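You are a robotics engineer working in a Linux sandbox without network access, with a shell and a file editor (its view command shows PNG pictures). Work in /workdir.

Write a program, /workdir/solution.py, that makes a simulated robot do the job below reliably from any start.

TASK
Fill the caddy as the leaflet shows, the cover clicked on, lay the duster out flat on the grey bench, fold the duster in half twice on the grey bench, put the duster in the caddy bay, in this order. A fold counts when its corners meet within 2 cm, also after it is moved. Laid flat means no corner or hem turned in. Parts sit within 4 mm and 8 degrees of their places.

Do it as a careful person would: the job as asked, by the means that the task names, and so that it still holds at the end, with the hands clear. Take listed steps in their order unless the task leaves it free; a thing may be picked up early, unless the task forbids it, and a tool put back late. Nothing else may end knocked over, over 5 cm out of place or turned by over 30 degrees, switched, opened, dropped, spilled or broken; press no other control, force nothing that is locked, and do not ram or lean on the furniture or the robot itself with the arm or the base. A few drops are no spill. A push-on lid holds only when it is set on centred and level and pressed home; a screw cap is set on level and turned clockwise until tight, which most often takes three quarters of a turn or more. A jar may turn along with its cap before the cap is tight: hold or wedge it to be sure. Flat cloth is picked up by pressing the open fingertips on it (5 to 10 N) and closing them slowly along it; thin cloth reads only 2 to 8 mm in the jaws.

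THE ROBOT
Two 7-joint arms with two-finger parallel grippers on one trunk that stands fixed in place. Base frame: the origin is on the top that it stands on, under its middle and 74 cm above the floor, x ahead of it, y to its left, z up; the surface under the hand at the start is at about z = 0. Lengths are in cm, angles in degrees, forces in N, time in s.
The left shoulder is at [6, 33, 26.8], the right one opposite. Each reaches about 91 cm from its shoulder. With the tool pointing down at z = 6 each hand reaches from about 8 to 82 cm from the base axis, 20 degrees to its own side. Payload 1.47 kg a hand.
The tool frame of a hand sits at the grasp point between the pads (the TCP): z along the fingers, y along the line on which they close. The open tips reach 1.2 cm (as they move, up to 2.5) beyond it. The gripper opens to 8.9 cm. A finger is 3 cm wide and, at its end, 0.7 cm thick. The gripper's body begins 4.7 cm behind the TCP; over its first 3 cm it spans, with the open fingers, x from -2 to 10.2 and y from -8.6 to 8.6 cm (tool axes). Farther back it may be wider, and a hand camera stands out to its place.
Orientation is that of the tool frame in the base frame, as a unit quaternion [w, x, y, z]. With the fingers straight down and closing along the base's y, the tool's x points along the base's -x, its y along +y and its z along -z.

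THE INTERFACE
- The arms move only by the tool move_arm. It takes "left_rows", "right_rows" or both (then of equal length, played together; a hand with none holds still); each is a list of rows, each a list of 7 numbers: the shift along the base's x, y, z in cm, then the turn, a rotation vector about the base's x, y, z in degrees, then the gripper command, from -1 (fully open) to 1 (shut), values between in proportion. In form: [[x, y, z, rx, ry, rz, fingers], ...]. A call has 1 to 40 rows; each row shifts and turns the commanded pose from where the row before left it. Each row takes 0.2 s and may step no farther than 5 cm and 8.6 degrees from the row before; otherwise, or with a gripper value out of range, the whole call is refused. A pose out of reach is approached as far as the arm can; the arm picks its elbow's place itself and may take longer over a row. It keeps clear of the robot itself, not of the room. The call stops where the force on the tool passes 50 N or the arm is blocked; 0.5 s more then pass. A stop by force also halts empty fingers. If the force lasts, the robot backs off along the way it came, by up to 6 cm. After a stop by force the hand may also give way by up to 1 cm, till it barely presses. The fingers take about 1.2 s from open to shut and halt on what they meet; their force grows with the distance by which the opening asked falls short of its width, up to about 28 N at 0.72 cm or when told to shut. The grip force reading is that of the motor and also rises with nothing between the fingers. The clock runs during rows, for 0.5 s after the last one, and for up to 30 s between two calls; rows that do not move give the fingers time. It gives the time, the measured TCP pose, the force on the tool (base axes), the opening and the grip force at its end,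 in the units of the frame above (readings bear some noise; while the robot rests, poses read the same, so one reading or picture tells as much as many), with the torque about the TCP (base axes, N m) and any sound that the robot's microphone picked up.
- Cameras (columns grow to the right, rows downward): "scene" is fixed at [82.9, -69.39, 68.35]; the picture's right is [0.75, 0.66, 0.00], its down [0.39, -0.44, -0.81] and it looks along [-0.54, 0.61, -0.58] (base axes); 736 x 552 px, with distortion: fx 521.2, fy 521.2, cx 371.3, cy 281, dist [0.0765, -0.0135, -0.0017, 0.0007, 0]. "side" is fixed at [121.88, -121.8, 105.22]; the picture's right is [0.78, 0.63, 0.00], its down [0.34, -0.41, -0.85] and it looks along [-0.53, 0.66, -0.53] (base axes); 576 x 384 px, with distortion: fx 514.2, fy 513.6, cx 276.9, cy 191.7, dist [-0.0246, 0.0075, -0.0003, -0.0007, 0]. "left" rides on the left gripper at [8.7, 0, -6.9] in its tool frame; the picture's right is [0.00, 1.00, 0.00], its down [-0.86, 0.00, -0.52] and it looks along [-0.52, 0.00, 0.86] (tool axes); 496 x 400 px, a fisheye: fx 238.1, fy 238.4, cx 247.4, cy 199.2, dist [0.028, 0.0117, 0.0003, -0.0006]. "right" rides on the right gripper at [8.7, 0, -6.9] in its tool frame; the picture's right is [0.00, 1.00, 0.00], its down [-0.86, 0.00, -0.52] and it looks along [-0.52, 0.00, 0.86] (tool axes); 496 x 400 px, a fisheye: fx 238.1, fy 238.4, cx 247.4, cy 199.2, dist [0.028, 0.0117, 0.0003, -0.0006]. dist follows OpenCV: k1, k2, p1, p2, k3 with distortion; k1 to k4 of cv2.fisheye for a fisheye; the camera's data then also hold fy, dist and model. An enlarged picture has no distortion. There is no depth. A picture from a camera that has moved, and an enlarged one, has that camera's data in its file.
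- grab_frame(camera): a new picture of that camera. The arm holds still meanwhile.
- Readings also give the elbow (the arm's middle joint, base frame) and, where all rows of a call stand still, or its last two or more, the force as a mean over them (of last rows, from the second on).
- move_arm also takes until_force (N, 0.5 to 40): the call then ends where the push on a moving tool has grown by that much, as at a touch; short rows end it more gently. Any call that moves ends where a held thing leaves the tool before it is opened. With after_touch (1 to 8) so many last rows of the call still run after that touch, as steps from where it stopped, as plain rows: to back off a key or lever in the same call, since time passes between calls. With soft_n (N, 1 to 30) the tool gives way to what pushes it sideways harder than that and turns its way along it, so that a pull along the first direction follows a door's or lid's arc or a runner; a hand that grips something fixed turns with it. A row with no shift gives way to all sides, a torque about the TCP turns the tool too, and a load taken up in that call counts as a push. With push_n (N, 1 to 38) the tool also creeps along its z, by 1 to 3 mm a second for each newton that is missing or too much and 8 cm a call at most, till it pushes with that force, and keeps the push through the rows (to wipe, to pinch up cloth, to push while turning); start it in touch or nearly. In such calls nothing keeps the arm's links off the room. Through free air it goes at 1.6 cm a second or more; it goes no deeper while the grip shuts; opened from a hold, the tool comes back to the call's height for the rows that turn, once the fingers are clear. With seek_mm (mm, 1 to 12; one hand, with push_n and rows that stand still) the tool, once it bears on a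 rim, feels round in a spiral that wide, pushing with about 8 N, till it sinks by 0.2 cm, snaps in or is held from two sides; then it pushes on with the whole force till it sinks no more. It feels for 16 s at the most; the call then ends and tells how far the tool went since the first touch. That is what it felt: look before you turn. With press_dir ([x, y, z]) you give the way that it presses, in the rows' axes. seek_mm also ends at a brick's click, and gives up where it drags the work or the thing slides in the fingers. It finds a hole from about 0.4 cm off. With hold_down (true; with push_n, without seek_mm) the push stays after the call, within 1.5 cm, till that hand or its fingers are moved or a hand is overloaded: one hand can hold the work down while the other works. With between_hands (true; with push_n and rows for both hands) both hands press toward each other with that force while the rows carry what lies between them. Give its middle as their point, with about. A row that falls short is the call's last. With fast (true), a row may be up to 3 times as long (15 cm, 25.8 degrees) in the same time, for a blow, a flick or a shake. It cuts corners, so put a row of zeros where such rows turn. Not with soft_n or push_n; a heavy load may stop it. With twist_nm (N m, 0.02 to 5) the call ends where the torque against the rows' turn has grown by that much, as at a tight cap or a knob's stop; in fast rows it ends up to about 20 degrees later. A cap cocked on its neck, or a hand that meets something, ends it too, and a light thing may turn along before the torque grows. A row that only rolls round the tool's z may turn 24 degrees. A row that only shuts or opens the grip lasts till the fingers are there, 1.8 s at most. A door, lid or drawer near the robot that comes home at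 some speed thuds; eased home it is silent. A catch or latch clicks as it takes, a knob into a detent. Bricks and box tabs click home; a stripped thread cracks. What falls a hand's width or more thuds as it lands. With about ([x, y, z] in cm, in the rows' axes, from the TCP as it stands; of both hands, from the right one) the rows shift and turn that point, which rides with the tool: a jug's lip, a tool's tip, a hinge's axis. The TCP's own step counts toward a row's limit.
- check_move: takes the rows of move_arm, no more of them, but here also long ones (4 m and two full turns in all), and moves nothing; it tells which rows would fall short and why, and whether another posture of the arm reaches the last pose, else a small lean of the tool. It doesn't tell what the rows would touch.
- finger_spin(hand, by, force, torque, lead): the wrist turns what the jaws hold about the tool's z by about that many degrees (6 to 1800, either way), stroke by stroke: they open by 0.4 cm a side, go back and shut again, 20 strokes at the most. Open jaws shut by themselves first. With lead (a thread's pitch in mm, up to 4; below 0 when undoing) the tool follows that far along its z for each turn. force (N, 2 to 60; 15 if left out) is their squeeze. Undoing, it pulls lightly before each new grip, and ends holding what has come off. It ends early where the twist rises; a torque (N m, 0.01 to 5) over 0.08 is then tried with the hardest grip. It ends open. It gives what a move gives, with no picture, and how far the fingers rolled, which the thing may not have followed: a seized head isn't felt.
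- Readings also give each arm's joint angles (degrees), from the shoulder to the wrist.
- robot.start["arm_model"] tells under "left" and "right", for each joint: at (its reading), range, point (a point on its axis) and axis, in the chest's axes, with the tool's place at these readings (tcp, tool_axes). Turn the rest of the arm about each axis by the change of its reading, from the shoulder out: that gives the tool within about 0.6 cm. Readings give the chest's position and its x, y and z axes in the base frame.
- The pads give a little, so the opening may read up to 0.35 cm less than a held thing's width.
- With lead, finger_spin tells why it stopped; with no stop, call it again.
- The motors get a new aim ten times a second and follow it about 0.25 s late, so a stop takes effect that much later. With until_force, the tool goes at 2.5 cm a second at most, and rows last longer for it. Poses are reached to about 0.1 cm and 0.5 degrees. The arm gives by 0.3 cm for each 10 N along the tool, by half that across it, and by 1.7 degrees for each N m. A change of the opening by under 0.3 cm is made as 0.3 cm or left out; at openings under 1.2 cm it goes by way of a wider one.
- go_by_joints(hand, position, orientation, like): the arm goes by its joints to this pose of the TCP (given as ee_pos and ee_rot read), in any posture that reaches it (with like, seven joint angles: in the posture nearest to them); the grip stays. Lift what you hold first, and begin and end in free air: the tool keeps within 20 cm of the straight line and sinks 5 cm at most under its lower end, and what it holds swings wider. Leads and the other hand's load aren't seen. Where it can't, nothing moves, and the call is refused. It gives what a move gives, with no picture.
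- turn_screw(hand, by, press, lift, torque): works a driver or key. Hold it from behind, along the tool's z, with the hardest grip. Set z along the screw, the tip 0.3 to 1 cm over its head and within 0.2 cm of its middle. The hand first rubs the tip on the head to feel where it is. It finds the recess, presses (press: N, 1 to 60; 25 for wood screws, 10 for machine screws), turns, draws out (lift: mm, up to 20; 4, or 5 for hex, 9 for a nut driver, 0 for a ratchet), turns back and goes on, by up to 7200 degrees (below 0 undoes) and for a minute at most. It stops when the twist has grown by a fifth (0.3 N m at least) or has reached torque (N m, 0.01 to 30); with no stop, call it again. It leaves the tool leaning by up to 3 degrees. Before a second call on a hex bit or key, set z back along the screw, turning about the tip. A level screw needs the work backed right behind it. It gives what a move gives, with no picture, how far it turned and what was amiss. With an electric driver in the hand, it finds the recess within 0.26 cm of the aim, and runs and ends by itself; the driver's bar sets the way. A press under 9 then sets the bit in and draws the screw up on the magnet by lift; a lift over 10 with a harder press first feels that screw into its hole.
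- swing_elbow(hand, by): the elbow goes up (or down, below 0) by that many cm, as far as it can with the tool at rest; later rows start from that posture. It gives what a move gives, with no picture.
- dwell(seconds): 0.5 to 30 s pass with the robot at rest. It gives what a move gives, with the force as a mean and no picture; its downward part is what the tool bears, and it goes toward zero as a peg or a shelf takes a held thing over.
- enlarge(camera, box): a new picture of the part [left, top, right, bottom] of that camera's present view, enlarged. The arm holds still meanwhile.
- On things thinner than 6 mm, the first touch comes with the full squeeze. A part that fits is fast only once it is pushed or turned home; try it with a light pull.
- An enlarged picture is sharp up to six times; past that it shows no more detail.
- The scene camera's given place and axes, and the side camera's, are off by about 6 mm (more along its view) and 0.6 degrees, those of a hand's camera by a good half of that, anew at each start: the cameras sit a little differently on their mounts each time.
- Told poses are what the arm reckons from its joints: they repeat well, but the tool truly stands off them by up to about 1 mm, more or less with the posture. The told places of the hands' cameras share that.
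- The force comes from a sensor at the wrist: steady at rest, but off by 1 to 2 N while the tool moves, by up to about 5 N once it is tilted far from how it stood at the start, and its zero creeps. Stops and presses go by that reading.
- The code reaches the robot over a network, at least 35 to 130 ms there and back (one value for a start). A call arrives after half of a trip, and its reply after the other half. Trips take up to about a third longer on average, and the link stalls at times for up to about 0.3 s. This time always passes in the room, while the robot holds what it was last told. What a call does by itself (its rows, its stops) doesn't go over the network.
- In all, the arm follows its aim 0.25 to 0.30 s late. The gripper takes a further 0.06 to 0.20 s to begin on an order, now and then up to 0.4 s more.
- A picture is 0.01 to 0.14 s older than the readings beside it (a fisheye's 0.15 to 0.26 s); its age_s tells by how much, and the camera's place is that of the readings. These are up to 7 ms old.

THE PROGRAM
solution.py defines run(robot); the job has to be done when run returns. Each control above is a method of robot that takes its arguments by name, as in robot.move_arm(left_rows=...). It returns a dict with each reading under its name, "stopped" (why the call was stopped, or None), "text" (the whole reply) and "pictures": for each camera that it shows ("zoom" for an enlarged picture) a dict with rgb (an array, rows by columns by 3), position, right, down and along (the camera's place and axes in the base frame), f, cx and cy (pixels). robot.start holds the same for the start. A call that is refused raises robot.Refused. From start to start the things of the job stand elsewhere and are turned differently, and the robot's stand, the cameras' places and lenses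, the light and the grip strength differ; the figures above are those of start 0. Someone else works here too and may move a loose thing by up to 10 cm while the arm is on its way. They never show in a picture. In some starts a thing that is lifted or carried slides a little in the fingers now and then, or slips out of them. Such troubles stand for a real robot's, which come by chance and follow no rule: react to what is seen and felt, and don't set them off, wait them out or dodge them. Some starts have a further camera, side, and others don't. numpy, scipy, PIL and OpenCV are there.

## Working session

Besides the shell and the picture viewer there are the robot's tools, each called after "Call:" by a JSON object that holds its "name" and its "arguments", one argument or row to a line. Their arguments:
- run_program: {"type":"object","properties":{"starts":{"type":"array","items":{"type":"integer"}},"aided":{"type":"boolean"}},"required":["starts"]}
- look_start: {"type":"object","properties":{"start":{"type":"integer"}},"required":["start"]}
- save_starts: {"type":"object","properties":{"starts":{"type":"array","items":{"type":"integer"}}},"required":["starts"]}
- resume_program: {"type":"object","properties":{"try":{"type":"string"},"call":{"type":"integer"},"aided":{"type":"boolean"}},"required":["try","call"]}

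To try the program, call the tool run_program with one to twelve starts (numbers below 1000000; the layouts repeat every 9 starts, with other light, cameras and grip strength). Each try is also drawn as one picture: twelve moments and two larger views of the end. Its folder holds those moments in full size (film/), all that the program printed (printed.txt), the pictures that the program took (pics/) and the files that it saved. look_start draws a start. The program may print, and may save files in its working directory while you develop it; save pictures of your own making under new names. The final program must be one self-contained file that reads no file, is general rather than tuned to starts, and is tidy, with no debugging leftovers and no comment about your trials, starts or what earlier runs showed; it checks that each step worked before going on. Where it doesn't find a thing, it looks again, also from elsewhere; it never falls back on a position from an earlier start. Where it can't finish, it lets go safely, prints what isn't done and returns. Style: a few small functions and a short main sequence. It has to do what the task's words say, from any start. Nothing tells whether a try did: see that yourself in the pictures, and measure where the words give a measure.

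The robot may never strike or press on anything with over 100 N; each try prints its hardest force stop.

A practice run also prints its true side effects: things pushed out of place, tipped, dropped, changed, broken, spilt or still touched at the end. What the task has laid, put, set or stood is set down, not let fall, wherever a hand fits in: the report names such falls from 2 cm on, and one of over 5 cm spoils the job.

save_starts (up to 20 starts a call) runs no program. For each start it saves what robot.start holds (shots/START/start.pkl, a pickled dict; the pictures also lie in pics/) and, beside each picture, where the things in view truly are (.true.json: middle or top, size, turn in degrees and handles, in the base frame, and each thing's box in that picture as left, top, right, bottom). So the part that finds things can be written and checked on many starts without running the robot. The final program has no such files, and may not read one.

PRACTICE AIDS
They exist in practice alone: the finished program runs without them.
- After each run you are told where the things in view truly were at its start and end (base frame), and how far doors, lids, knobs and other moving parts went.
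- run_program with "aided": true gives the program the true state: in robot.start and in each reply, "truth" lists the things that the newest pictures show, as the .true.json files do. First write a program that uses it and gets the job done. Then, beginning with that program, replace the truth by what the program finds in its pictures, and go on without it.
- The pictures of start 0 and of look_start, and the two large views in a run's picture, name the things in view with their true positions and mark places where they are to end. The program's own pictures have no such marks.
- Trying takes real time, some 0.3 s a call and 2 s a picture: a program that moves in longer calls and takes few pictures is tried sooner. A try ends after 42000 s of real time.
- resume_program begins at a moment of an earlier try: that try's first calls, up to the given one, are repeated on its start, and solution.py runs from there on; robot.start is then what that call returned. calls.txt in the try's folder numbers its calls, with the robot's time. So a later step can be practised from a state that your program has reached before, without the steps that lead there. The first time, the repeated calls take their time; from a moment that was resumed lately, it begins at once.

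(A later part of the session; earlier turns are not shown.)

```bash
cd /workdir && cat src/f_parts.py; cat dev/spy.py dev/cspy.py dev/s9.py
```

```text
# ---------------------------------------------------------------- filling the caddy

# In the leaflet's order: the grip's height on the upright part, how much of its foot the fingers leave free,
# its seat in the caddy, and what it goes onto.
Part = namedtuple('Part', 'grip foot seat onto')
PARTS = {'bottle': Part(7.1, .4, (-10, 6.9, .6), 'caddy'),
         'cover': Part(3.1, .3, (-10, 6.9, 9.15), 'bottle'),
         'black marker': Part(9, .1, (-12.35, 1.2, .6), 'caddy'),
         'orange marker': Part(9, .1, (-8, 1.2, .6), 'caddy'),
         'eraser': Part(1.9, 1.5, (-9.9, -5.6, .6), 'caddy')}
# What shows of a part in its seat.
SEATED = {**SHAPES, 'eraser': [block('red', 6.9, 3.55, 1.2, 3.15)]}
TILTS = sorted({side * tilt for side in (1, -1) for tilt in (0, 20, 35, 45, 55, 65, 90, 110, 135, 160)})
STILL = [0] * 7
GRIPPED = .8


def seat(eyes, name):
    p, axes = eyes.poses['caddy']
    return p + axes @ PARTS[name].seat, axes @ turn(UP, 90)


def slant(axes):
    """The angle in radians by which the z of some axes is off straight down."""
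    return np.arccos(np.clip(-axes[2, 2], -1, 1))


def depth(name, axes, point):
    """How far a part that is turned so reaches below one of its points."""
    return max(point @ axes[2], *(((point - piece.points) @ axes[2]).max() for piece in SHAPES[name]))


def passes(rig, name, feet, reach):
    """Whether a part whose foot takes this way clears all that stands about."""
    way = np.concatenate([np.linspace(*leg, 40) for leg in zip(feet, feet[1:])])
    posts = np.array([post for other, posts in rig.posts.items() if other != name for post in posts])
    aside = np.linalg.norm(way[:, None, :2] - posts[:, :2], axis=2) - posts[:, 2]
    return not ((aside < reach + .8) & (way[:, 2:] < posts[:, 3] + .5)).any()


def grasps(name, start, end, grip):
    """The ways to hold a part that is turned so at the start and the end: tool axes in its frame, TCP and width."""
    for yaw, tilt in product(range(0, 360, 90 if name == 'eraser' else 15), TILTS):
        hold = down(yaw, tilt)
        ups = start[2] @ hold, end[2] @ hold
        if ups[0][2] < -.6 and ups[1][2] < -.4 and max(abs(ups[0][1]), abs(ups[1][1])) < (.4 if name == 'eraser' else .2):
            width = round(np.ptp(SHAPES[name][0].points @ hold[:, 1]), 1)
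            deepest = min((PARTS[name].foot + 1.5 * abs(up[0]) - depth(name, axes, grip)) / up[2]
                          for up, axes in zip(ups, (start, end)))
            yield hold, grip - max(tip_length(width) - deepest, 0) * hold[:, 2], width


def transfers(rig, name, pose, goal, spins):
    """The strokes that could take a part from a pose to a goal, which may be spun about its own axis."""
    body, upright = SHAPES[name][0], min(pose[1][2, 2], goal[1][2, 2]) > .9
    grip = PARTS[name].grip * UP if upright else body.middle
    for (hold, tcp, width), level in product(grasps(name, pose[1], goal[1], grip), (9, 15)):
        first, start = pose[1] @ hold, pose[0] + pose[1] @ tcp
        back, opening = first[:, 2] / first[2, 2], min(width + 1.7, OPEN)
        hanging = max(depth(name, axes, tcp) for _, axes in (pose, goal))
        lifted = start + 4 * UP
        high = lifted + max(level + hanging - lifted[2], 0) * back
        feet = np.array([lifted, high, at_height(goal[0] + goal[1] @ tcp, high[2])]) - (pose[1] @ tcp if upright else hanging * UP)
        if not passes(rig, name, feet[1 - upright:], np.ptp(body.points[:, :2]) / 2 if upright else hanging + 2):
            continue
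        pick = [(start + rise * back, first, opening) for rise in (max(HOVER - start[2], 9), 5.5, 0)]
        for hand, spin in product(HANDS, spins):
            axes = goal[1] @ turn(UP, spin)
            end, last = goal[0] + axes @ tcp, axes @ hold
            swing = Rotation.from_matrix(last @ first.T).magnitude()
            path = pick + [(lifted, first, width), (high, first, width), (at_height(end, high[2]), last, width),
                           (end, last, width), (end - 6 * last[:, 2], last, opening)]
            if swing < 3:
                yield 1.6 * slant(first) + .8 * slant(last) + swing / 3 + level / 20 + width, {hand: path}, hand


def rests(rig, eyes, name):
    """Free places on the board and in the bay, and the poses in which a part could be put down there."""
    body = SHAPES[name][0]
    tumbles = [(0, 90)] if 'marker' in name else [(0, 0), (0, 90)] + [(0, -90), (90, 0), (-90, 0)] * (name == 'eraser')
    places = ('board', (-4, -4, .9)), ('board', (4, -4, .9)), ('caddy', (6, 0, .6))
    for tumble, (thing, place), yaw in product(tumbles, places, range(0, 360, 45)):
        place, axes = eyes.poses[thing][0] + eyes.poses[thing][1] @ place, turn(UP, yaw) @ turn((*tumble, 0), 1)
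        if thing == 'caddy' or passes(rig, name, [place, place], 4):
            yield place + depth(name, axes, body.middle) * UP - axes @ body.middle, axes


def plan_transfer(rig, eyes, name, ignore):
    """The strokes that take a part to its seat or else to a rest from where it can get there, and where they take it."""
    (p, axes), goal = eyes.poses[name], seat(eyes, name)
    spins = range(0, 360, 180 if name == 'eraser' else 30)
    if name != 'eraser' and axes[2, 2] < .9:
        axes = turn(UP, bearing(axes[:, 2])) @ lean(0, 180 - np.degrees(slant(axes)))
    options = list(transfers(rig, name, (p, axes), goal, spins))
    if rig.choose(options, ignore):
        return options, None
    for rest in rests(rig, eyes, name):
        options = list(transfers(rig, name, (p, axes), rest, [0]))
        if rig.choose(options, ignore) and rig.choose(transfers(rig, name, rest, goal, spins), ignore):
            return options, rest
    raise Setback(f'no safe way to take the {name}')


def pick(rig, eyes, name, hand, path):
    """Closes the fingers on a part, looking on the way whether it's still there. Gives the rest of the path."""
    _, near, grasp, *onward = path
    eyes.confirm(hand, name)
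    rig.move({hand: [near]})
    eyes.confirm(hand, name)
    rig.move({hand: [grasp]}, .5, until_force=5)
    short = (rig.pose(hand)[0] - grasp[0]) @ grasp[1]
    if np.linalg.norm(short) > 1.3:
        raise Setback(f'the fingers met something above the {name}')
    rig.grip([hand], 0)
    if abs(rig.width(hand) - onward[0][2]) > .6:
        raise Setback(f'the {name} is not in the fingers')
    return [(p + short[2] * axes[:, 2], axes, 0) for p, axes, _ in (grasp, *onward)]


def insert(rig, hand, waypoint):
    """Lowers a part till it bears, and feels for the hole if that is too high."""
    p, axes, _ = waypoint
    for force in (4, 6):
        rig.move({hand: [(p - 1.5 * UP, axes, 0)]}, .4, GRIPPED, until_force=force)
        if rig.pose(hand)[0][2] < p[2] + .5:
            return
    rig.play({hand: [STILL] * 3}, push_n=10, seek_mm=5, press_dir=[0, 0, -1])


def transfer(rig, eyes, name):
    """Takes a part to its seat; if the way there is spoilt, it is put back."""
    ignore = name, 'caddy', PARTS[name].onto
    options, rest = plan_transfer(rig, eyes, name, ignore)
    _, stroke, hand = rig.take_up(options, ignore)
    grasp, lifted, high, over, placed, _ = pick(rig, eyes, name, hand, stroke[hand])
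    try:
        rig.move({hand: [lifted, high, over]}, least=GRIPPED)
        if not rest and over[1][2, 2] < -.8:
            eyes.confirm(hand, 'caddy')
    except Setback:
        if rig.width(hand) > GRIPPED:
            rig.move({hand: [high, lifted]}, least=GRIPPED)
            insert(rig, hand, grasp)
        raise
    rig.sounds = ''
    insert(rig, hand, placed)
    rig.grip([hand], stroke[hand][-1][2])
    rig.move({hand: stroke[hand][-1:]})
    eyes.note(name, rest or seat(eyes, name))
    if rest:
        raise Setback(f'the {name} needs another grip')


def press_cover(rig, eyes):
    """Presses on the cover with the shut fingertips, ever harder, unless or until it is heard to snap on."""
    def clicked():
        return rig.sounds.rfind('snap') > rig.sounds.rfind('pop')

    if clicked():
        return
    top = seat(eyes, 'cover')[0] + 3.4 * UP
    options = []
    for hand, yaw, tilt in product(HANDS, range(0, 360, 30), (0, 15)):
        axes = down(yaw, tilt)
        tips = top + 1.5 * np.sign(tilt) * axes[:, 0]
        options.append((tilt / 5, {hand: [by_tips(tips + rise * UP, axes, 0) for rise in (7, 1)]}, hand))
    _, stroke, hand = rig.take_up(options, ignore=('cover', 'bottle'))
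    eyes.confirm(hand, 'caddy')
    rig.move(stroke)
    for force in (10, 18, 26, 33, 38):
        if not clicked():
            rig.play({hand: [STILL] * 8}, push_n=force, press_dir=[0, 0, -1])
    rig.rise()
    if not clicked() or not seated(eyes, 'cover'):
        raise Setback('the cover has not clicked on')


def seated(eyes, name):
    """Looks whether a part is in its seat."""
    views = eyes.review_caddy()
    pose, score = fit(views, SEATED[name], seat(eyes, name), LEVEL, [.6, .4, .25, .15])
    return score > .5 and np.abs(pose[0] - seat(eyes, name)[0]).max() < .5


def stow(rig, eyes, name):
    """Puts one part in its seat and looks whether it is there. On a later go it first looks where it has got to."""
    again = rig.whim > 0
    under_hand = min((rig.pose(hand)[0] for hand in HANDS), key=lambda p: p[2])
    if not (again and seated(eyes, name)):
        if again or name not in eyes.poses:
            places = [eyes.poses[thing][0] for thing in (name, 'board', 'caddy') if thing in eyes.poses]
            eyes.search(name, list(PARTS)[list(PARTS).index(name) + 1:], [under_hand] * again + places)
        transfer(rig, eyes, name)
        if not seated(eyes, name):
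            raise Setback(f'the {name} is not in its seat')
    eyes.note(name, seat(eyes, name))
    if name == 'cover':
        press_cover(rig, eyes)
    return True

# ---- dev spy
import builtins, pickle, time
np.set_printoptions(precision=2,suppress=True,linewidth=200)
_LOG=open('log.txt','w'); _RIG=[]; _VIEWS=[]
def note(*a): builtins.print('[%.0f #%d]'%(_RIG[0].now['t'],_N[0]) if _RIG else '',*a,file=_LOG,flush=True)
def print(*a): note('PRINT',*a); builtins.print(*a)
_N=[0]
def _wrap(owner,name,show):
    f=owner[name] if isinstance(owner,dict) else getattr(owner,name)
    def g(*a,**k):
        r=f(*a,**k); show(r,*a,**k); return r
    if isinstance(owner,dict): owner[name]=g
    else: setattr(owner,name,g)
class _Robot:
    def __init__(s,r): s._r=r; s.start=r.start; s.Refused=r.Refused
    def __getattr__(s,n):
        def f(**k):
            _N[0]+=1
            try: x=getattr(s._r,n)(**k)
            except s.Refused as e: note('REFUSED',n,{a:np.round(b,1).tolist() if a!='hand' else b for a,b in k.items() if 'rows' not in a},str(e)[:100]); raise
            s.last=x
            ex=[l[:160] for l in x['text'].split('\n') if not l.startswith(('t:','left_','right_','chest','hardest','head pan','stops so','stopped','left joints','right joints'))] if n in('move_arm','go_by_joints') else []
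            if n in('move_arm','go_by_joints') and (x['stopped'] or ex or len([a for a in k if 'rows' not in a]) and n=='move_arm'):
                note(' ',n,{a:b for a,b in k.items() if 'rows' not in a and n=='move_arm'},*[f"{h[0]} {np.array(x[h+'_ee_pos'])} F{np.array(x[h+'_force']).round(1)} w{x[h+'_grip_width']}" for h in HANDS if h+'_rows' in k or k.get('hand')==h],(x['stopped'] or '')[:60],*ex)
            return x
        return f
_wrap(Rig,'__init__',lambda r,s,*a:_RIG.append(s))
_IN=[0]
_find=find
def find(views,name,*a):
    _IN[0]=1; r=_find(views,name,*a); _IN[0]=0
    note('find',name,r[0] and r[0][0],r[0] and 'yaw %.0f up %.2f'%(bearing(r[0][1][:,0]),r[0][1][2,2]),'%.2f'%r[1]); return r
_wrap(globals(),'fit',lambda r,views,pieces,pose,*a:_IN[0] or note('fit',len(views),[n for n in SHAPES if SHAPES[n] is pieces or SEATED[n] is pieces],r[0][0]-pose[0],'%.2f'%r[1]))
_wrap(Eyes,'shoot',lambda v,s,h,*a:_VIEWS.append(dict(n=_N[0],hand=h,pic=v.picture,fix=v.fix.copy(),truth=s.rig.robot.last.get('truth'),poses=dict(s.poses))))
_wrap(Rig,'choose',lambda r,s,*a,**k:r and len(next(iter(r[1].values())))>1 and note('chose %.2f'%r[0],list(r[1]),'room',s.margins([r[1]],*a[1:],**k)))
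_run=run
def run(robot):
    t0=time.time()
    try: _run(_Robot(robot))
    finally:
        note('END real %.0f'%(time.time()-t0)); pickle.dump(_VIEWS,open('views.pkl','wb'))

# ---- dev cloth spy
_P={}
def _truth():
    for t in _RIG[0].robot.last.get('truth') or []:
        if t['name']=='duster': return t
def _rel(t):
    c=np.array(t['own_corners']); D=np.linalg.norm(c[:,None,:2]-c[:,:2],axis=2)
    return 'open %.2f top %.1f '%(t['lies_open'],t['top_z'])+str(c.round(1).tolist()).replace(' ','')+' d '+str(np.sort(D[np.triu_indices(4,1)]).round(1))
def _saw(r,eyes):
    t=_truth(); _VIEWS[-1]['outline']=r[0]
    note('SEE',t and _rel(t))
_wrap(globals(),'see_duster',_saw)
_wrap(globals(),'box_of',lambda r,*a:note('BOX',str(r[0][:,:2].round(1).tolist()).replace(' ',''),'stray %.1f'%r[1]))
for _n in ('spread','fold_once','fold_again','carry'): _wrap(globals(),_n,lambda r,*a,n=_n:note('DID',n))
def _who(p):
    t=_truth()
    if not t: return '?'
    d=np.linalg.norm(np.array(t['own_corners'])*(1,1,0)-p,axis=1); return 'c%d:%.1f'%(d.argmin(),d.min())
_wrap(globals(),'hem_ends',lambda G,rig,outline:note('TIPS',*['%.1f %s'%(s,_who(p)) for s,p,_ in tips_of(outline)]))
_wrap(globals(),'spreads',lambda o,rig,sq,tips:note('TRY',*[_who(t[1]) for t in tips],len(o)))
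_EV=[]
def _ev(kind,**k): _EV.append(dict(kind=kind,n=_N[0],par={a:globals()[a] for a in _P.get('names',())},**k)); pickle.dump(_EV,open('events.pkl','wb'))
_pinch=pinch
def pinch(rig,stroke,layers):
    t=_truth()
    try: _pinch(rig,stroke,layers)
    finally: _ev('pinch',layers=layers,stroke=stroke,truth=t,w={h:rig.width(h) for h in stroke},pose={h:rig.pose(h) for h in stroke})
_wrap(globals(),'see_duster',lambda r,eyes:_ev('see',outline=r[0],truth=_truth()))
_wrap(globals(),'creasing',lambda r,*a:note('CREASE %.3f'%r))
for _n in ('fold_once','fold_again','carry'): _wrap(globals(),_n,lambda r,*a:_ev('lay',r=r,stroke=[e for e in _EV if e['kind']=='pinch'][-1]['stroke']))
def resume_from(path):
    def fill(rig,eyes):
        D=pickle.load(open(path,'rb'))
        for v in D: eyes.fix[v['hand']][:]=v['fix']
        for n,p in D[-1]['poses'].items(): eyes.note(n,p)
        return True
    globals()['fill_caddy']=fill
_wrap(globals(),'corner_near',lambda r,v,g,*a:note('CORNER',g[:2],r[:2],_who(r)))
_SN=[]; _SC={}; _EYES=[]
_wrap(Eyes,'__init__',lambda r,s,*a:_EYES.append(s))
def _jpg(rgb,w=400): return cv2.imencode('.jpg',cv2.resize(rgb[...,::-1],(w,w*rgb.shape[0]//rgb.shape[1]),interpolation=cv2.INTER_AREA))[1]
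def snap(rig,tag,hands,scene=True,span=16):
    T=[rig.pose(h)[0]+2.4*rig.pose(h)[1][:,2] for h in hands]
    for h,t in zip(hands,T):
        _SN.append((tag,_N[0],h,_jpg(_EYES[0].shoot(h,t-UP,span).picture['rgb']))); _VIEWS.pop()
    if scene:
        P=rig.robot.start['pictures'].get('scene') or rig.robot.grab_frame(camera='scene')['pictures']['scene']
        d=np.mean(T,0)-P['position']; z=d@P['along']; c=np.array([P['cx']+P['f']*(d@P['right'])/z,P['cy']+P['f']*(d@P['down'])/z]); r=P['f']*(6+16*len(hands))/2/z
        c=np.clip(c,r,np.array(P['rgb'].shape[1::-1])-1-r)
        _SN.append((tag,_N[0],'scene',_jpg(rig.robot.enlarge(camera='scene',box=np.r_[c-r,c+r].astype(int).tolist())['pictures']['zoom']['rgb'],500)))
    t=_truth(); note('SNAP',tag,*[x.round(1) for x in T],t and str(np.round(t['own_corners'],1).tolist()).replace(' ',''))
    pickle.dump(_SN,open('snaps.pkl','wb'))

# ---- study: set-down and carry variants, then a haul
_S=dict(tag=None,carries=0,after=0,spreads=0); _P['names']=('VAR',); VAR=''
def _hash(): return int(abs(_RIG[0].robot.start['pictures']['scene']['position'][0])*100)
_play=Rig.play
def play(s,rows,**how):
    r=_play(s,rows,**how); hands=list(rows)
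    if _S['tag'] and s.pose(hands[0])[0][2]<9.5: snap(s,_S['tag'],hands,scene=_S['tag'][0]!='s')
    return r
Rig.play=play
APPROACH={'V0':lambda z:[(-1,z+1.5,0,0),(0,z,0,0)],'V1':lambda z:[(-.8,z+1.8,-30,0),(0,z-.4,-30,0),(0,z-.4,0,0)],'V2':lambda z:[(.5,z+2,0,0),(-.2,z-.4,0,0)]}
def set_down_ways(hem, outward, axes, z):
    return ways_along(hem - HELD * outward, outward, axes, APPROACH[_S['v']](z)+
                      [(0, -.3, 0, 0), (2.3, z, 0, 5), (2.3, 5, 0, 5), (-3.2, 5, 0, 1.3), (-3.2, .2, 0, 1.3), (0, .5, 0, 7.7), (0, 15, 0, 7.7)])
_smooth=lay_smooth
def lay_smooth(rig,stroke):
    _S['tag']=_S['next']
    try: _smooth(rig,stroke)
    finally: _S['tag']=None
_open=open_out
def open_out(*a):
    _S['spreads']+=1; _S['v']='V0'; _S['next']='sV0' if _S['spreads']==2 else None; _open(*a)
_once=fold_once
def fold_once(rig,*a):
    global VAR
    VAR=_S['v']='V%d'%(2*(_hash()%3>0)); _S['next']='f'+VAR; return _once(rig,*a)
END=[(0, .8, 0, 0), (3.4, 1.5, 0, 8.7), (3.4, 15, 0, 8.7)]
CARRY={'A':(0,2.2,-2.2,[(-11.5,11),(-6,7),(-1,5.6),(1.8,5),(0,2.4)]),
       'B':(1,1.3,-1,[(-12.5,11),(-7,7),(-3,4.8),(.6,2.8),(0,2)]),
       'C':(0,1.3,-1.3,[(-12.3,11),(-6.8,7),(-1.3,5.2),(1.8,4.2),(0,2.2)])}
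def shelvings(rig, eyes, corners):
    global VAR
    VAR='ABC'[(_hash()//3+_S['carries'])%3]; spine,bite,at,comb=CARRY[VAR]; note('CARRY',VAR); _S['next']='c%d%s'%(_S['carries'],VAR)
    along = unit(corners[1] - corners[0]) if not spine else unit(corners[2]-corners[3]); sg=1-2*spine
    hem, outward = corners[3*spine] + 4.2 * along, sg*np.cross(along, UP)
    p, axes = eyes.poses['caddy']; steps=[(comb[0][0],29,0,0)]+[(*c,0,0) for c in comb]+END
    frames = [axes @ turn(UP, quarter) for quarter in (90, 180, 270)]
    for hand, hold in product(HANDS, MILD):
        lift = pinch_ways(hem, outward, hold, 8.5, bite)
        lift += ways_along(hem, -outward, lift[0][1], [(13, 11, 0, 0), (13, 29, 0, 0)])
        yield from carries(rig, abs(hold[1]) / 12, hand, lift, [
            ways_along(p + axes @ BAY + frame @ (at, -3.1*sg, 0), frame[:, 0], across(frame[:, 0], *hold), steps) for frame in frames])
_pressed=lay_pressed
def lay_pressed(rig,stroke):
    if len(stroke)==2: return _pressed(rig,stroke)
    _S['tag']=_S['next']; _S['carries']+=1
    try: _pressed(rig,stroke)
    finally: _S['tag']=None
_hauls=hauls
def hauls(*a): _S['next']=None; return _hauls(*a)
_tend=tend_duster
def tend_duster(rig,eyes,folds):
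    if not _S['carries']: return _tend(rig,eyes,folds)
    outline,views=see_duster(eyes); corners,stray=box_of(outline,folds[0] if folds else heading(0))
    if folds and _S['carries']<3 and rig.whim<2:
        creasing(views,corners); folds[0]=carry(rig,eyes,shelvings(rig,eyes,corners),4)@folds[0]; return False
    _S['after']+=not folds
    if _S['after']>2: return True
    open_out(rig,eyes,outline,corners[0],bool(folds)); folds.clear()
```

```bash
cd /workdir && diff <(cat dev/src_055/*.py) <(cat src/*.py) | head -120; cat dev/ev4.py dev/ev6.py dev/ev7.py
```

```text
959a960,968
> def corner_near(view, guess, ahead, outward):
>     """Where a corner that lies flat near a guess is, its two edges facing these ways."""
>     steps = np.arange(-4, 4, .1)[:, None]
>     for way, other in ((ahead, outward), (outward, ahead)):
>         band = guess + .3 * UP + steps * way + steps[10:25, None] * other
>         guess = guess + (8 * np.mean(view.read('yellow', view.project(band)) > .5) - 4) * way
>     return guess
> 
> 
1006c1015
< LANDING = {'left': (.15, -.8, 0), 'right': (.85, -.8, 0)}
---
> LANDING = {'left': (-.6, -.7, 0), 'right': (-.2, -.7, 0)}
1012a1022
> TRAIL = [(-2, 36, 0, 0), (-8, 32, 0, 0), (3, 17, 0, 0), (15, 2, 0, 0), (15, -.3, 0, 0), (17, 1.5, 0, 4), (17, 15, 0, 4)]
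1138c1148
< def first_fold_paths(corner, inward, along, hem, landing, away):
---
> def first_fold_paths(corner, inward, along, hem, away):
1145,1146c1155
<         path += ways_along(hem, -away, axes, [(DRAG, 4, last, 0), (20.8, 6.8, last, 0), (14.3, 9, 0, 0)])
<         path += ways_along(landing, -away, axes, [(8, 6.5, 0, 0)]) + set_down_ways(landing, away, axes, LOW + LAYER)
---
>         path += ways_along(hem, -away, axes, [(DRAG, 4, last, 0), (20.8, 6.8, last, 0), (14.3, 9, 0, 0), (9, 7.5, 0, 0)])
1148c1157
<             yield (abs(tilt) + abs(later[1]) + roll / 4 + abs(last)) / 40, path
---
>             yield (abs(tilt) + abs(later[1]) + roll / 4 + abs(last)) / 40, path + set_down_ways(hem, away, axes, LOW + LAYER)
1156,1162c1165,1171
<         if len(options) < 80:
<             paths, axes = {}, turn(UP, bearing(away))
<             for hand, side, k in zip(HANDS, (1, -1), (1, 0)):
<                 hem = place + axes @ (12.8, side * (SIDE / 2 - 1.7), 0)
<                 paths[hand] = list(first_fold_paths(far[k], unit(far[3 - k] - far[k]), unit(far[1 - k] - far[k]),
<                                                     hem, hem + axes @ LANDING[hand], away))
<             options += [(cost + extra, stroke, away) for extra, stroke in rig.pairs(paths)]
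---
>         hem, aside = place + 12.8 * away, (np.linalg.norm(far[1] - far[0]) / 2 - 1.55) * np.cross(UP, away)
>         if len(options) < 120:
>             strip = place + [(0, -16, 0), (15, -16, 0), (15, 16, 0), (0, 16, 0)] @ turn(UP, bearing(away)).T
>             cost += 3 * (rig.choose(second_folds(strip)) is None)
>             paths = {hand: list(first_fold_paths(far[k], unit(far[3 - k] - far[k]), unit(far[1 - k] - far[k]), hem + side * aside, away))
>                      for hand, side, k in zip(HANDS, (1, -1), (1, 0))}
>             options += [(cost + extra, stroke, hem, away, aside) for extra, stroke in rig.pairs(paths)]
1165a1175,1188
> def fold_once(rig, eyes, corners):
>     """Folds the flat duster, looking on the way where its lower corners lie. Gives the way that the hems face."""
>     _, stroke, hem, away, aside = rig.take_up(first_folds(rig, lanes(eyes), corners))
>     pinch(rig, stroke, 1)
>     rig.move(part(stroke, 3, 13), 1.5, LAYER / 2)
>     left, right = (corner_near(eyes.shoot(hand), hem + side * SIDE / 2 * unit(aside), away, side * unit(aside))
>                    for hand, side in zip(HANDS, (1, -1)))
>     if abs(np.linalg.norm(left - right) - SIDE) < 1.5:
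>         hem, aside = (left + right) / 2, unit(left - right) * np.linalg.norm(aside)
>     lay_smooth(rig, {hand: set_down_ways(hem + side * aside + turn(UP, bearing(away)) @ LANDING[hand], away,
>                                          stroke[hand][-1][1], LOW + LAYER) for hand, side in zip(HANDS, (1, -1))})
>     return away
> 
> 
1179,1183c1202,1206
< def fold(rig, options, layers):
<     """Makes one of the folds on offer. Gives the way in which the edge that it moved comes to face."""
<     _, stroke, way = rig.take_up(options)
<     pinch(rig, stroke, layers)
<     (lay_smooth if layers == 1 else lay)(rig, part(stroke, 3))
---
> def fold_again(rig, corners):
>     """Folds the strip. Gives the way that the end which it moved comes to face."""
>     _, stroke, way = rig.take_up(second_folds(np.roll(corners, 1, 0)))
>     pinch(rig, stroke, 2)
>     lay(rig, part(stroke, 3))
1191c1214
<         steps = [(-9, 18, 0, 1.5), (-9, 3.3, 0, 1.5), (-4, 2.8, 0, 1.5), (2.5, 2.8, 0, 1.5), (2.5, 15, 0, 1.5)]
---
>         steps = [(-12, 18, 0, 1.5), (-12, 3.8, 0, 1.5), (-8, 3, 0, 1.5), (.5, 2.8, 0, 1.5), (.5, 15, 0, 1.5)]
1194a1218,1236
> def carries(rig, cost, hand, lift, paths):
>     """The option, if any is safe, of a lifting stroke and the best of some strokes to go on with."""
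>     now = rig.posture(hand, lift[-1])
>     best = rig.choose([(cost + np.abs(rig.posture(hand, path[0]) - now).max() / 120, {hand: path}) for path in paths], ['caddy'])
>     return [(best[0], {hand: lift}, best[1])] if best else []
> 
> 
> def carry(rig, eyes, options, layers):
>     """Lifts the duster with one hand and lays it down elsewhere. Gives the turn that it got."""
>     _, lift, onward = rig.take_up(options, ['caddy'])
>     pinch(rig, lift, layers)
>     rig.move(part(lift, 3), 1.5, LAYER / 2)
>     rig.begin(onward)
>     hand, = lift
>     eyes.duster = at_height(onward[hand][-5][0], 0)
>     lay_pressed(rig, onward)
>     return onward[hand][0][1] @ lift[hand][0][1].T
> 
> 
1196c1238
<     """The strokes that could lift the folded duster near its first corner, each with one that trails it into the bay."""
---
>     """The ways to lift the folded duster near its first corner and trail it into the bay."""
1199a1242
>     frames = [axes @ turn(UP, quarter) for quarter in (90, 180, 270)]
1203,1211c1246,1247
<         options = []
<         for quarter in (90, 180, 270):
<             ahead = axes @ heading(quarter)
<             path = ways_along(p + axes @ (BAY + turn(UP, quarter) @ (-.6, -3.1, 0)), ahead, across(ahead, *hold), OVER_RIM)
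<             spin = np.abs(rig.posture(hand, path[0]) - rig.posture(hand, lift[-1])).max()
<             options.append((abs(hold[1]) / 12 + spin / 120, {hand: path}))
<         best = rig.choose(options, ['caddy'])
<         if best:
<             yield best[0], {hand: lift}, best[1]
---
>         yield from carries(rig, abs(hold[1]) / 12, hand, lift, [
>             ways_along(p + axes @ BAY + frame @ (-.6, -3.1, 0), frame[:, 0], across(frame[:, 0], *hold), OVER_RIM) for frame in frames])
1214,1223c1250,1258
< def shelve(rig, eyes, corners):
<     """Carries the folded duster into the bay. Gives the turn that it got."""
<     _, lift, onward = rig.take_up(shelvings(rig, eyes, corners), ['caddy'])
<     pinch(rig, lift, 4)
# layer offsets (u: from spine 1, v: from spine 2; z) relative to bottom corner, after fold 2 and after the carry
import sys,glob,pickle,numpy as np
np.set_printoptions(precision=1,suppress=True,linewidth=200)
def tl(w): return np.sqrt(5.5**2-(w/2-.9)**2)-3
def tips(w): return w[0]+tl(w[2])*w[1][:,2]
un=lambda v:v/np.linalg.norm(v)
def show(c,order,u,v):
    r=np.c_[(c-c[order[0]])@u,(c-c[order[0]])@v,c[:,2]][order]
    D=np.linalg.norm(c[:,None,:2]-c[:,:2],axis=2).max()
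    return ' '.join('%4.1f,%4.1f,%3.1f|'%tuple(x) for x in r[1:])+' max %.1f'%D
for d in sorted(sum((glob.glob('runs/'+g) for g in sys.argv[1:]),[])):
    try: E=pickle.load(open(d+'/events.pkl','rb'))
    except Exception: continue
    order=None
    for i,e in enumerate(E):
        if e['kind']!='lay': continue
        p=[x for x in E[:i] if x['kind']=='pinch'][-1]; s=e['stroke']
        see=next((x for x in E[i:] if x['kind']=='see'),None)
        if not see or not see['truth']: continue
        c=np.array(see['truth']['own_corners']); c0=np.array(p['truth']['own_corners']); path=next(iter(s.values()))
        if len(s)==2 and p['layers']==1 and see['truth']['lies_open']<.6 and p['truth']['lies_open']>.9:
            L,R=tips(s['left'][2]),tips(s['right'][2])
            top=[np.linalg.norm(c0[:,:2]-q[:2],axis=1).argmin() for q in (L,R)]
            bot=[min(set(range(4))-set(top),key=lambda k:np.linalg.norm(c[k]-c[t])) for t in top]
            left=un((c[bot[0]]-c[bot[1]])*(1,1,0)); u=np.cross(left,[0,0,1.]); v=-left
            order=[bot[1],top[1],top[0],bot[0]]
            print(d[5:],*e['par'].values(),'F1 L %.1f %.1f R %.1f %.1f'%tuple(x for k in (0,1) for x in ((c[top[k]]-c[bot[k]])@u,(c[top[k]]-c[bot[k]])@v)),'top',see['truth']['top_z'],*([] if not e.get('mid') else ['%.1f'%((np.array(e['mid']['own_corners'])[top[k]]-np.array(e['mid']['own_corners'])[bot[k]])@u) for k in (0,1)]))
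        elif order and p['layers']==2: print('   F2',show(c,order,u,v),*p['w'].values(),'tilt %.0f'%np.degrees(np.arcsin(path[0][1][:,2]@u)))
        elif order and p['layers']==4:
            pp=next(iter(p["stroke"].values())); a0=un((tips(pp[1])-tips(pp[0]))*(1,1,0)); a1=e['r']@a0
            an=np.arctan2(a1[1],a1[0])-np.arctan2(a0[1],a0[0]); Rz=np.array([[np.cos(an),-np.sin(an),0],[np.sin(an),np.cos(an),0],[0,0,1]])
            print('   CA',*e['par'].values(),show(c,order,Rz@u,Rz@v),*p['w'].values(),'open',see['truth']['lies_open'],'top',see['truth']['top_z']); u,v=Rz@u,Rz@v
# fold 1: where bottom and top corners landed relative to the planned hem
import sys,glob,pickle,numpy as np
np.set_printoptions(precision=1,suppress=True,linewidth=200)
def tl(w): return np.sqrt(5.5**2-(w/2-.9)**2)-3
def tips(w): return w[0]+tl(w[2])*w[1][:,2]
for d in sorted(sum((glob.glob('runs/'+g) for g in sys.argv[1:]),[])):
    try: E=pickle.load(open(d+'/events.pkl','rb'))
    except Exception: continue
    for i,e in enumerate(E):
        if e['kind']!='lay' or len(e['stroke'])!=2: continue
        p=[x for x in E[:i] if x['kind']=='pinch'][-1]; s=e['stroke']
        see=next((x for x in E[i:] if x['kind']=='see'),None)
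        if not see or not see['truth']: continue
        c=np.array(see['truth']['own_corners']); c0=np.array(p['truth']['own_corners'])
        u=np.array(e['r']); 
        if u.shape!=(3,): continue
        v=np.cross(u,[0,0,1.])
        top=[np.linalg.norm(c0[:,:2]-tips(s[h][2])[:2],axis=1).argmin() for h in ('left','right')]
        bot=[min(set(range(4))-set(top),key=lambda k:np.linalg.norm(c[k]-c[t])) for t in top]
        o=see['outline']; out=''
        for k,h in enumerate(('left','right')):
            hem=tips(s[h][5])-3*-u; hem[2]=0; hem=hem+v*1.7*(2*k-1)
            ax=s[h][-1][1]; ax0=s[h][0][1]
            out+=' | %s bot %4.1f %4.1f top %4.1f %4.1f z%.1f w%.2f cam%+d t%3.0f/%3.0f'%(h[0],(c[bot[k]]-hem)@u,(c[bot[k]]-hem)@v,(c[top[k]]-hem)@u,(c[top[k]]-hem)@v,c[top[k]][2],p['w'][h],np.sign(ax[:,0]@v),np.degrees(np.arcsin(ax0[:,2]@v)),np.degrees(np.arcsin(ax[:,2]@v)))
        print(d[14:].ljust(3),'a%3.0f'%np.degrees(np.arctan2(u[1],u[0])),out,'spine %.1f'%(np.percentile((o-hem)@u,10)))
# held corner relative to the mouth through a set-down (from SNAP lines)
import sys,glob,re,numpy as np
rows=[]
for d in sorted(glob.glob('runs/'+sys.argv[1])):
    G=[];last=None
    for l in open(d+'/log.txt'):
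        m=re.search(r'SNAP ([sf]\S+) \[(.*?)\] \[(.*?)\] (\[\[.*\]\])',l)
        if m:
            if last!=m[1]: G.append((m[1],[]))
            last=m[1]; G[-1][1].append((np.array([m[2].split(),m[3].split()],float),np.array(eval(m[4]))))
        elif 'SEE' in l:
            if last: G[-1][1].append((None,np.array(eval(re.search(r'\[\[.*\]\]',l).group()))))
            last=None
    for tag,S in G:
        if len(S)<6: continue
        u=S[3][0].mean(0)-S[2][0].mean(0); u[2]=0; u/=np.linalg.norm(u)
        for k,h in enumerate('LR'):
            i=np.linalg.norm(S[0][1]-S[0][0][k],axis=1).argmin(); m=S[2][0][k]
            a=S[0][1][i]-S[0][0][k]; j=min(set(range(4))-{i},key=lambda j:np.linalg.norm(S[-1][1][j]-S[-1][1][i]))
            rows.append((tag[0],np.hypot(a@u,a[2])>1,'%s %s %s c%d air %4.1f %4.1f | touch z%.1f %4.1f | open %4.1f | lift %4.1f | end %4.1f'%(d[-3:],tag,h,i,a@u,a[2],m[2],*[(S[n][1][i]-m)@u for n in (2,3,4,-1)])+(' || bottom %4.1f %4.1f %4.1f'%tuple((S[n][1][j]-m)@u for n in (2,4,-1)) if tag[0]=='f' else '')))
for r in sorted(rows): print(r[2])
```

```bash
cd /workdir && for s in 105 106 107 108 109 110 111 112 113 114 115 116; do echo "== $s"; awk '/CARRY/{n=NR} {l[NR]=$0} END{for(i=n;i<=NR;i++)print l[i]}' runs/056_start$s/log.txt | grep -E "SEE|PRINT|DID|TRY" | sed -E 's/\[\[.*\]\] //; s/^\[[0-9]+ #[0-9]+\] //' | cut -c1-70 | tr '\n' '|' | sed 's/PRINT Setback (folding and stowing the duster)//g'; echo; done
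```

```text
== 105
SEE open 0.29 top 6.4 d [10.  12.4 18.1 19.9 19.9 21.3]|TRY c2:0.4 c1:0.2 102|DID spread|SEE open 0.82 top 3.1 d [21.6 23.5 27.6 29.6 35.7 36.2]|TRY c0:0.2 c3:0.5 80|DID spread|SEE open 1.00 top 0.7 d [29.4 29.4 29.6 29.6 41.5 42. ]|DID fold_once|SEE open 0.43 top 3.4 d [ 1.1  1.8 27.7 28.4 29.2 29.8]|DID carry|SEE open 0.33 top 4.6 d [ 7.8  8.1 13.  17.3 22.5 23.3]|TRY c2:0.7 c1:0.1 89|DID spread|SEE open 0.45 top 3.3 d [ 9.5 12.5 14.2 24.2 25.1 36.4]|TRY c1:1.3 c0:0.1 82|DID spread|SEE open 0.52 top 2.3 d [ 6.3 22.3 22.5 22.6 28.1 40.9]|
== 106
DID carry|SEE open 0.19 top 6.5 d [1.1 2.3 2.4 2.7 3.6 4. ]|DID carry|SEE open 0.31 top 4.2 d [ 7.4  9.8 10.2 11.3 19.1 21.1]|TRY c3:4.2 c0:3.2 80|DID spread|SEE open 0.55 top 4.9 d [ 9.  20.  20.5 20.6 24.5 28.6]|TRY c2:0.1 c3:5.2 80|TRY c3:5.2 c2:0.1 94|DID spread|SEE open 0.99 top 1.0 d [28.5 28.6 29.6 29.6 41.  41.2]|
== 107
DID carry|SEE open 0.23 top 6.0 d [0.8 1.  1.2 1.3 2.2 2.5]|: the pinch missed the c|SEE open 0.25 top 4.6 d [0.8 0.9 1.2 1.5 2.2 2.7]|DID carry|SEE open 0.22 top 5.4 d [1.3 1.6 2.6 4.2 5.5 6.7]|TRY c3:9.9 c0:0.8 91|TRY c2:12.3 c3:9.9 78|DID spread|SEE open 0.57 top 2.7 d [10.4 15.1 19.8 23.2 29.4 29.6]|TRY c0:0.1 c3:0.2 80|DID spread|SEE open 1.00 top 0.7 d [29.4 29.7 29.8 29.8 42.  42. ]|
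== 108
: no safe way for the ar|SEE open 0.24 top 4.9 d [0.8 0.9 1.7 3.9 4.5 4.8]|DID carry|SEE open 0.33 top 3.8 d [ 5.3  8.   8.8 12.6 16.6 20.6]|TRY c2:11.6 c3:0.2 80|DID spread|SEE open 0.68 top 3.5 d [ 7.8 25.4 29.1 29.4 30.9 31.3]|TRY c0:0.3 c1:2.6 80|DID spread|SEE open 0.90 top 2.4 d [20.8 28.7 29.3 29.6 35.4 40.7]|
== 109
DID carry|SEE open 0.22 top 6.4 d [0.3 0.4 0.4 2.  2.3 2.5]|DID carry|SEE open 0.29 top 5.8 d [ 0.8  1.6  2.2 21.3 22.  23.5]|TRY c3:4.1 c2:0.2 80|DID spread|SEE open 0.90 top 2.8 d [24.2 25.2 27.6 29.7 36.5 38.8]|TRY c2:0.2 c1:0.2 80|DID spread|SEE open 1.00 top 0.7 d [29.2 29.6 29.8 29.9 41.9 41.9]|
== 110
DID carry|SEE open 0.21 top 5.9 d [0.4 0.8 1.1 6.2 6.4 6.5]|DID carry|SEE open 0.36 top 2.9 d [ 3.6 10.  12.9 14.4 16.1 16.3]|TRY c3:4.5 c0:0.2 80|DID spread|SEE open 0.46 top 3.7 d [ 4.2 18.2 20.1 21.4 23.1 23.8]|TRY c3:4.6 c2:0.4 98|DID spread|SEE open 0.51 top 5.7 d [ 4.7 20.2 21.3 23.9 24.3 30.8]|
== 111
DID carry|SEE open 0.21 top 5.6 d [0.1 0.3 0.3 0.8 0.9 0.9]|: no safe way for the ar|SEE open 0.21 top 5.6 d [0.1 0.3 0.3 0.8 0.9 0.9]|: no safe way for the ar|SEE open 0.21 top 5.6 d [0.1 0.3 0.3 0.8 0.9 0.9]|: no safe way for the ar|SEE open 0.21 top 5.6 d [0.1 0.3 0.3 0.8 0.9 0.9]|: no safe way for the ar|SEE open 0.21 top 5.6 d [0.1 0.3 0.3 0.8 0.9 0.9]|: no safe way for the ar|SEE open 0.21 top 5.6 d [0.1 0.3 0.3 0.8 0.9 0.9]|: no safe way for the ar|SEE open 0.21 top 5.6 d [0.1 0.3 0.3 0.8 0.9 0.9]|: no safe way for the ar|PRINT Not done: folding and stowing the duster|
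== 112
: no safe way for the ar|SEE open 0.22 top 5.5 d [0.2 0.6 0.6 0.9 1.  1.6]|DID carry|SEE open 0.25 top 5.3 d [1.6 2.7 3.  4.1 4.3 6.7]|TRY c3:11.6 c2:0.1 9|TRY c2:0.1 c1:9.1 30|DID spread|SEE open 0.26 top 3.9 d [1.2 1.3 2.5 4.  5.  6.3]|TRY c1:11.2 c2:0.2 86|TRY c1:13.4 c1:11.2 85|: it slipped out of the |SEE open 0.19 top 5.9 d [2.7 3.9 6.5 6.6 7.7 9.3]|
== 113
DID carry|SEE open 0.20 top 5.9 d [1.  1.2 1.6 8.4 8.9 9.3]|DID carry|SEE open 0.25 top 6.1 d [ 0.9  3.2 18.5 18.8 19.4 19.6]|TRY c2:0.4 c3:5.5 93|TRY c0:2.1 c2:0.4 93|TRY c0:2.1 c1:0.6 103|TRY c2:0.4 c0:2.1 41|DID spread|SEE open 0.30 top 4.7 d [ 0.8  1.7 26.8 27.3 28.6 29.1]|TRY c0:0.1 c2:5.7 80|DID spread|SEE open 0.33 top 4.8 d [ 1.4  1.8 27.2 27.8 28.7 29.3]|
== 114
DID carry|SEE open 0.21 top 6.3 d [ 1.1  1.2 11.1 11.3 11.9 12.1]|DID carry|SEE open 0.41 top 3.9 d [ 1.3  6.8 22.  23.3 24.9 26.1]|TRY c3:7.8 c1:0.1 80|DID spread|SEE open 0.88 top 3.4 d [18.7 28.5 29.1 29.7 34.7 39.6]|TRY c2:0.2 c3:0.9 80|: the pinch missed the c|SEE open 0.94 top 2.0 d [25.7 27.5 28.2 29.2 37.6 40.6]|
== 115
: no safe way for the ar|SEE open 0.24 top 5.9 d [0.5 0.6 1.1 1.1 1.2 1.6]|DID carry|SEE open 0.26 top 4.4 d [0.3 1.4 1.6 2.4 2.7 3.6]|TRY c2:17.9 c1:0.1 49|DID spread|SEE open 0.27 top 5.8 d [ 2.5  3.1  8.5 10.7 11.6 13.8]|TRY c2:0.9 c1:0.2 93|DID spread|SEE open 0.34 top 3.6 d [ 5.8 10.6 16.4 16.5 24.3 26.1]|
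== 116
SEE open 0.29 top 6.4 d [10.  12.4 18.  19.9 19.9 21.2]|TRY c2:0.2 c1:0.1 82|TRY c3:0.2 c2:0.2 79|DID spread|SEE open 0.70 top 3.4 d [18.8 20.8 24.  29.6 32.7 33.7]|TRY c0:0.3 c3:0.4 80|DID spread|SEE open 1.00 top 1.0 d [28.8 29.1 29.6 29.7 41.2 41.7]|DID fold_once|SEE open 0.47 top 3.0 d [ 1.2  1.6 27.7 28.7 29.  30. ]|DID carry|SEE open 0.31 top 5.3 d [ 2.7  6.6  9.7 12.1 13.1 15.8]|TRY c0:0.2 c2:0.4 106|DID spread|SEE open 0.43 top 4.1 d [ 5.5  8.2 11.7 17.4 20.4 25.9]|TRY c1:9.9 c0:1.4 80|TRY c0:1.4 c1:9.9 80|DID spread|SEE open 0.38 top 4.4 d [ 8.3 15.6 16.3 17.5 22.7 23.9]|
```

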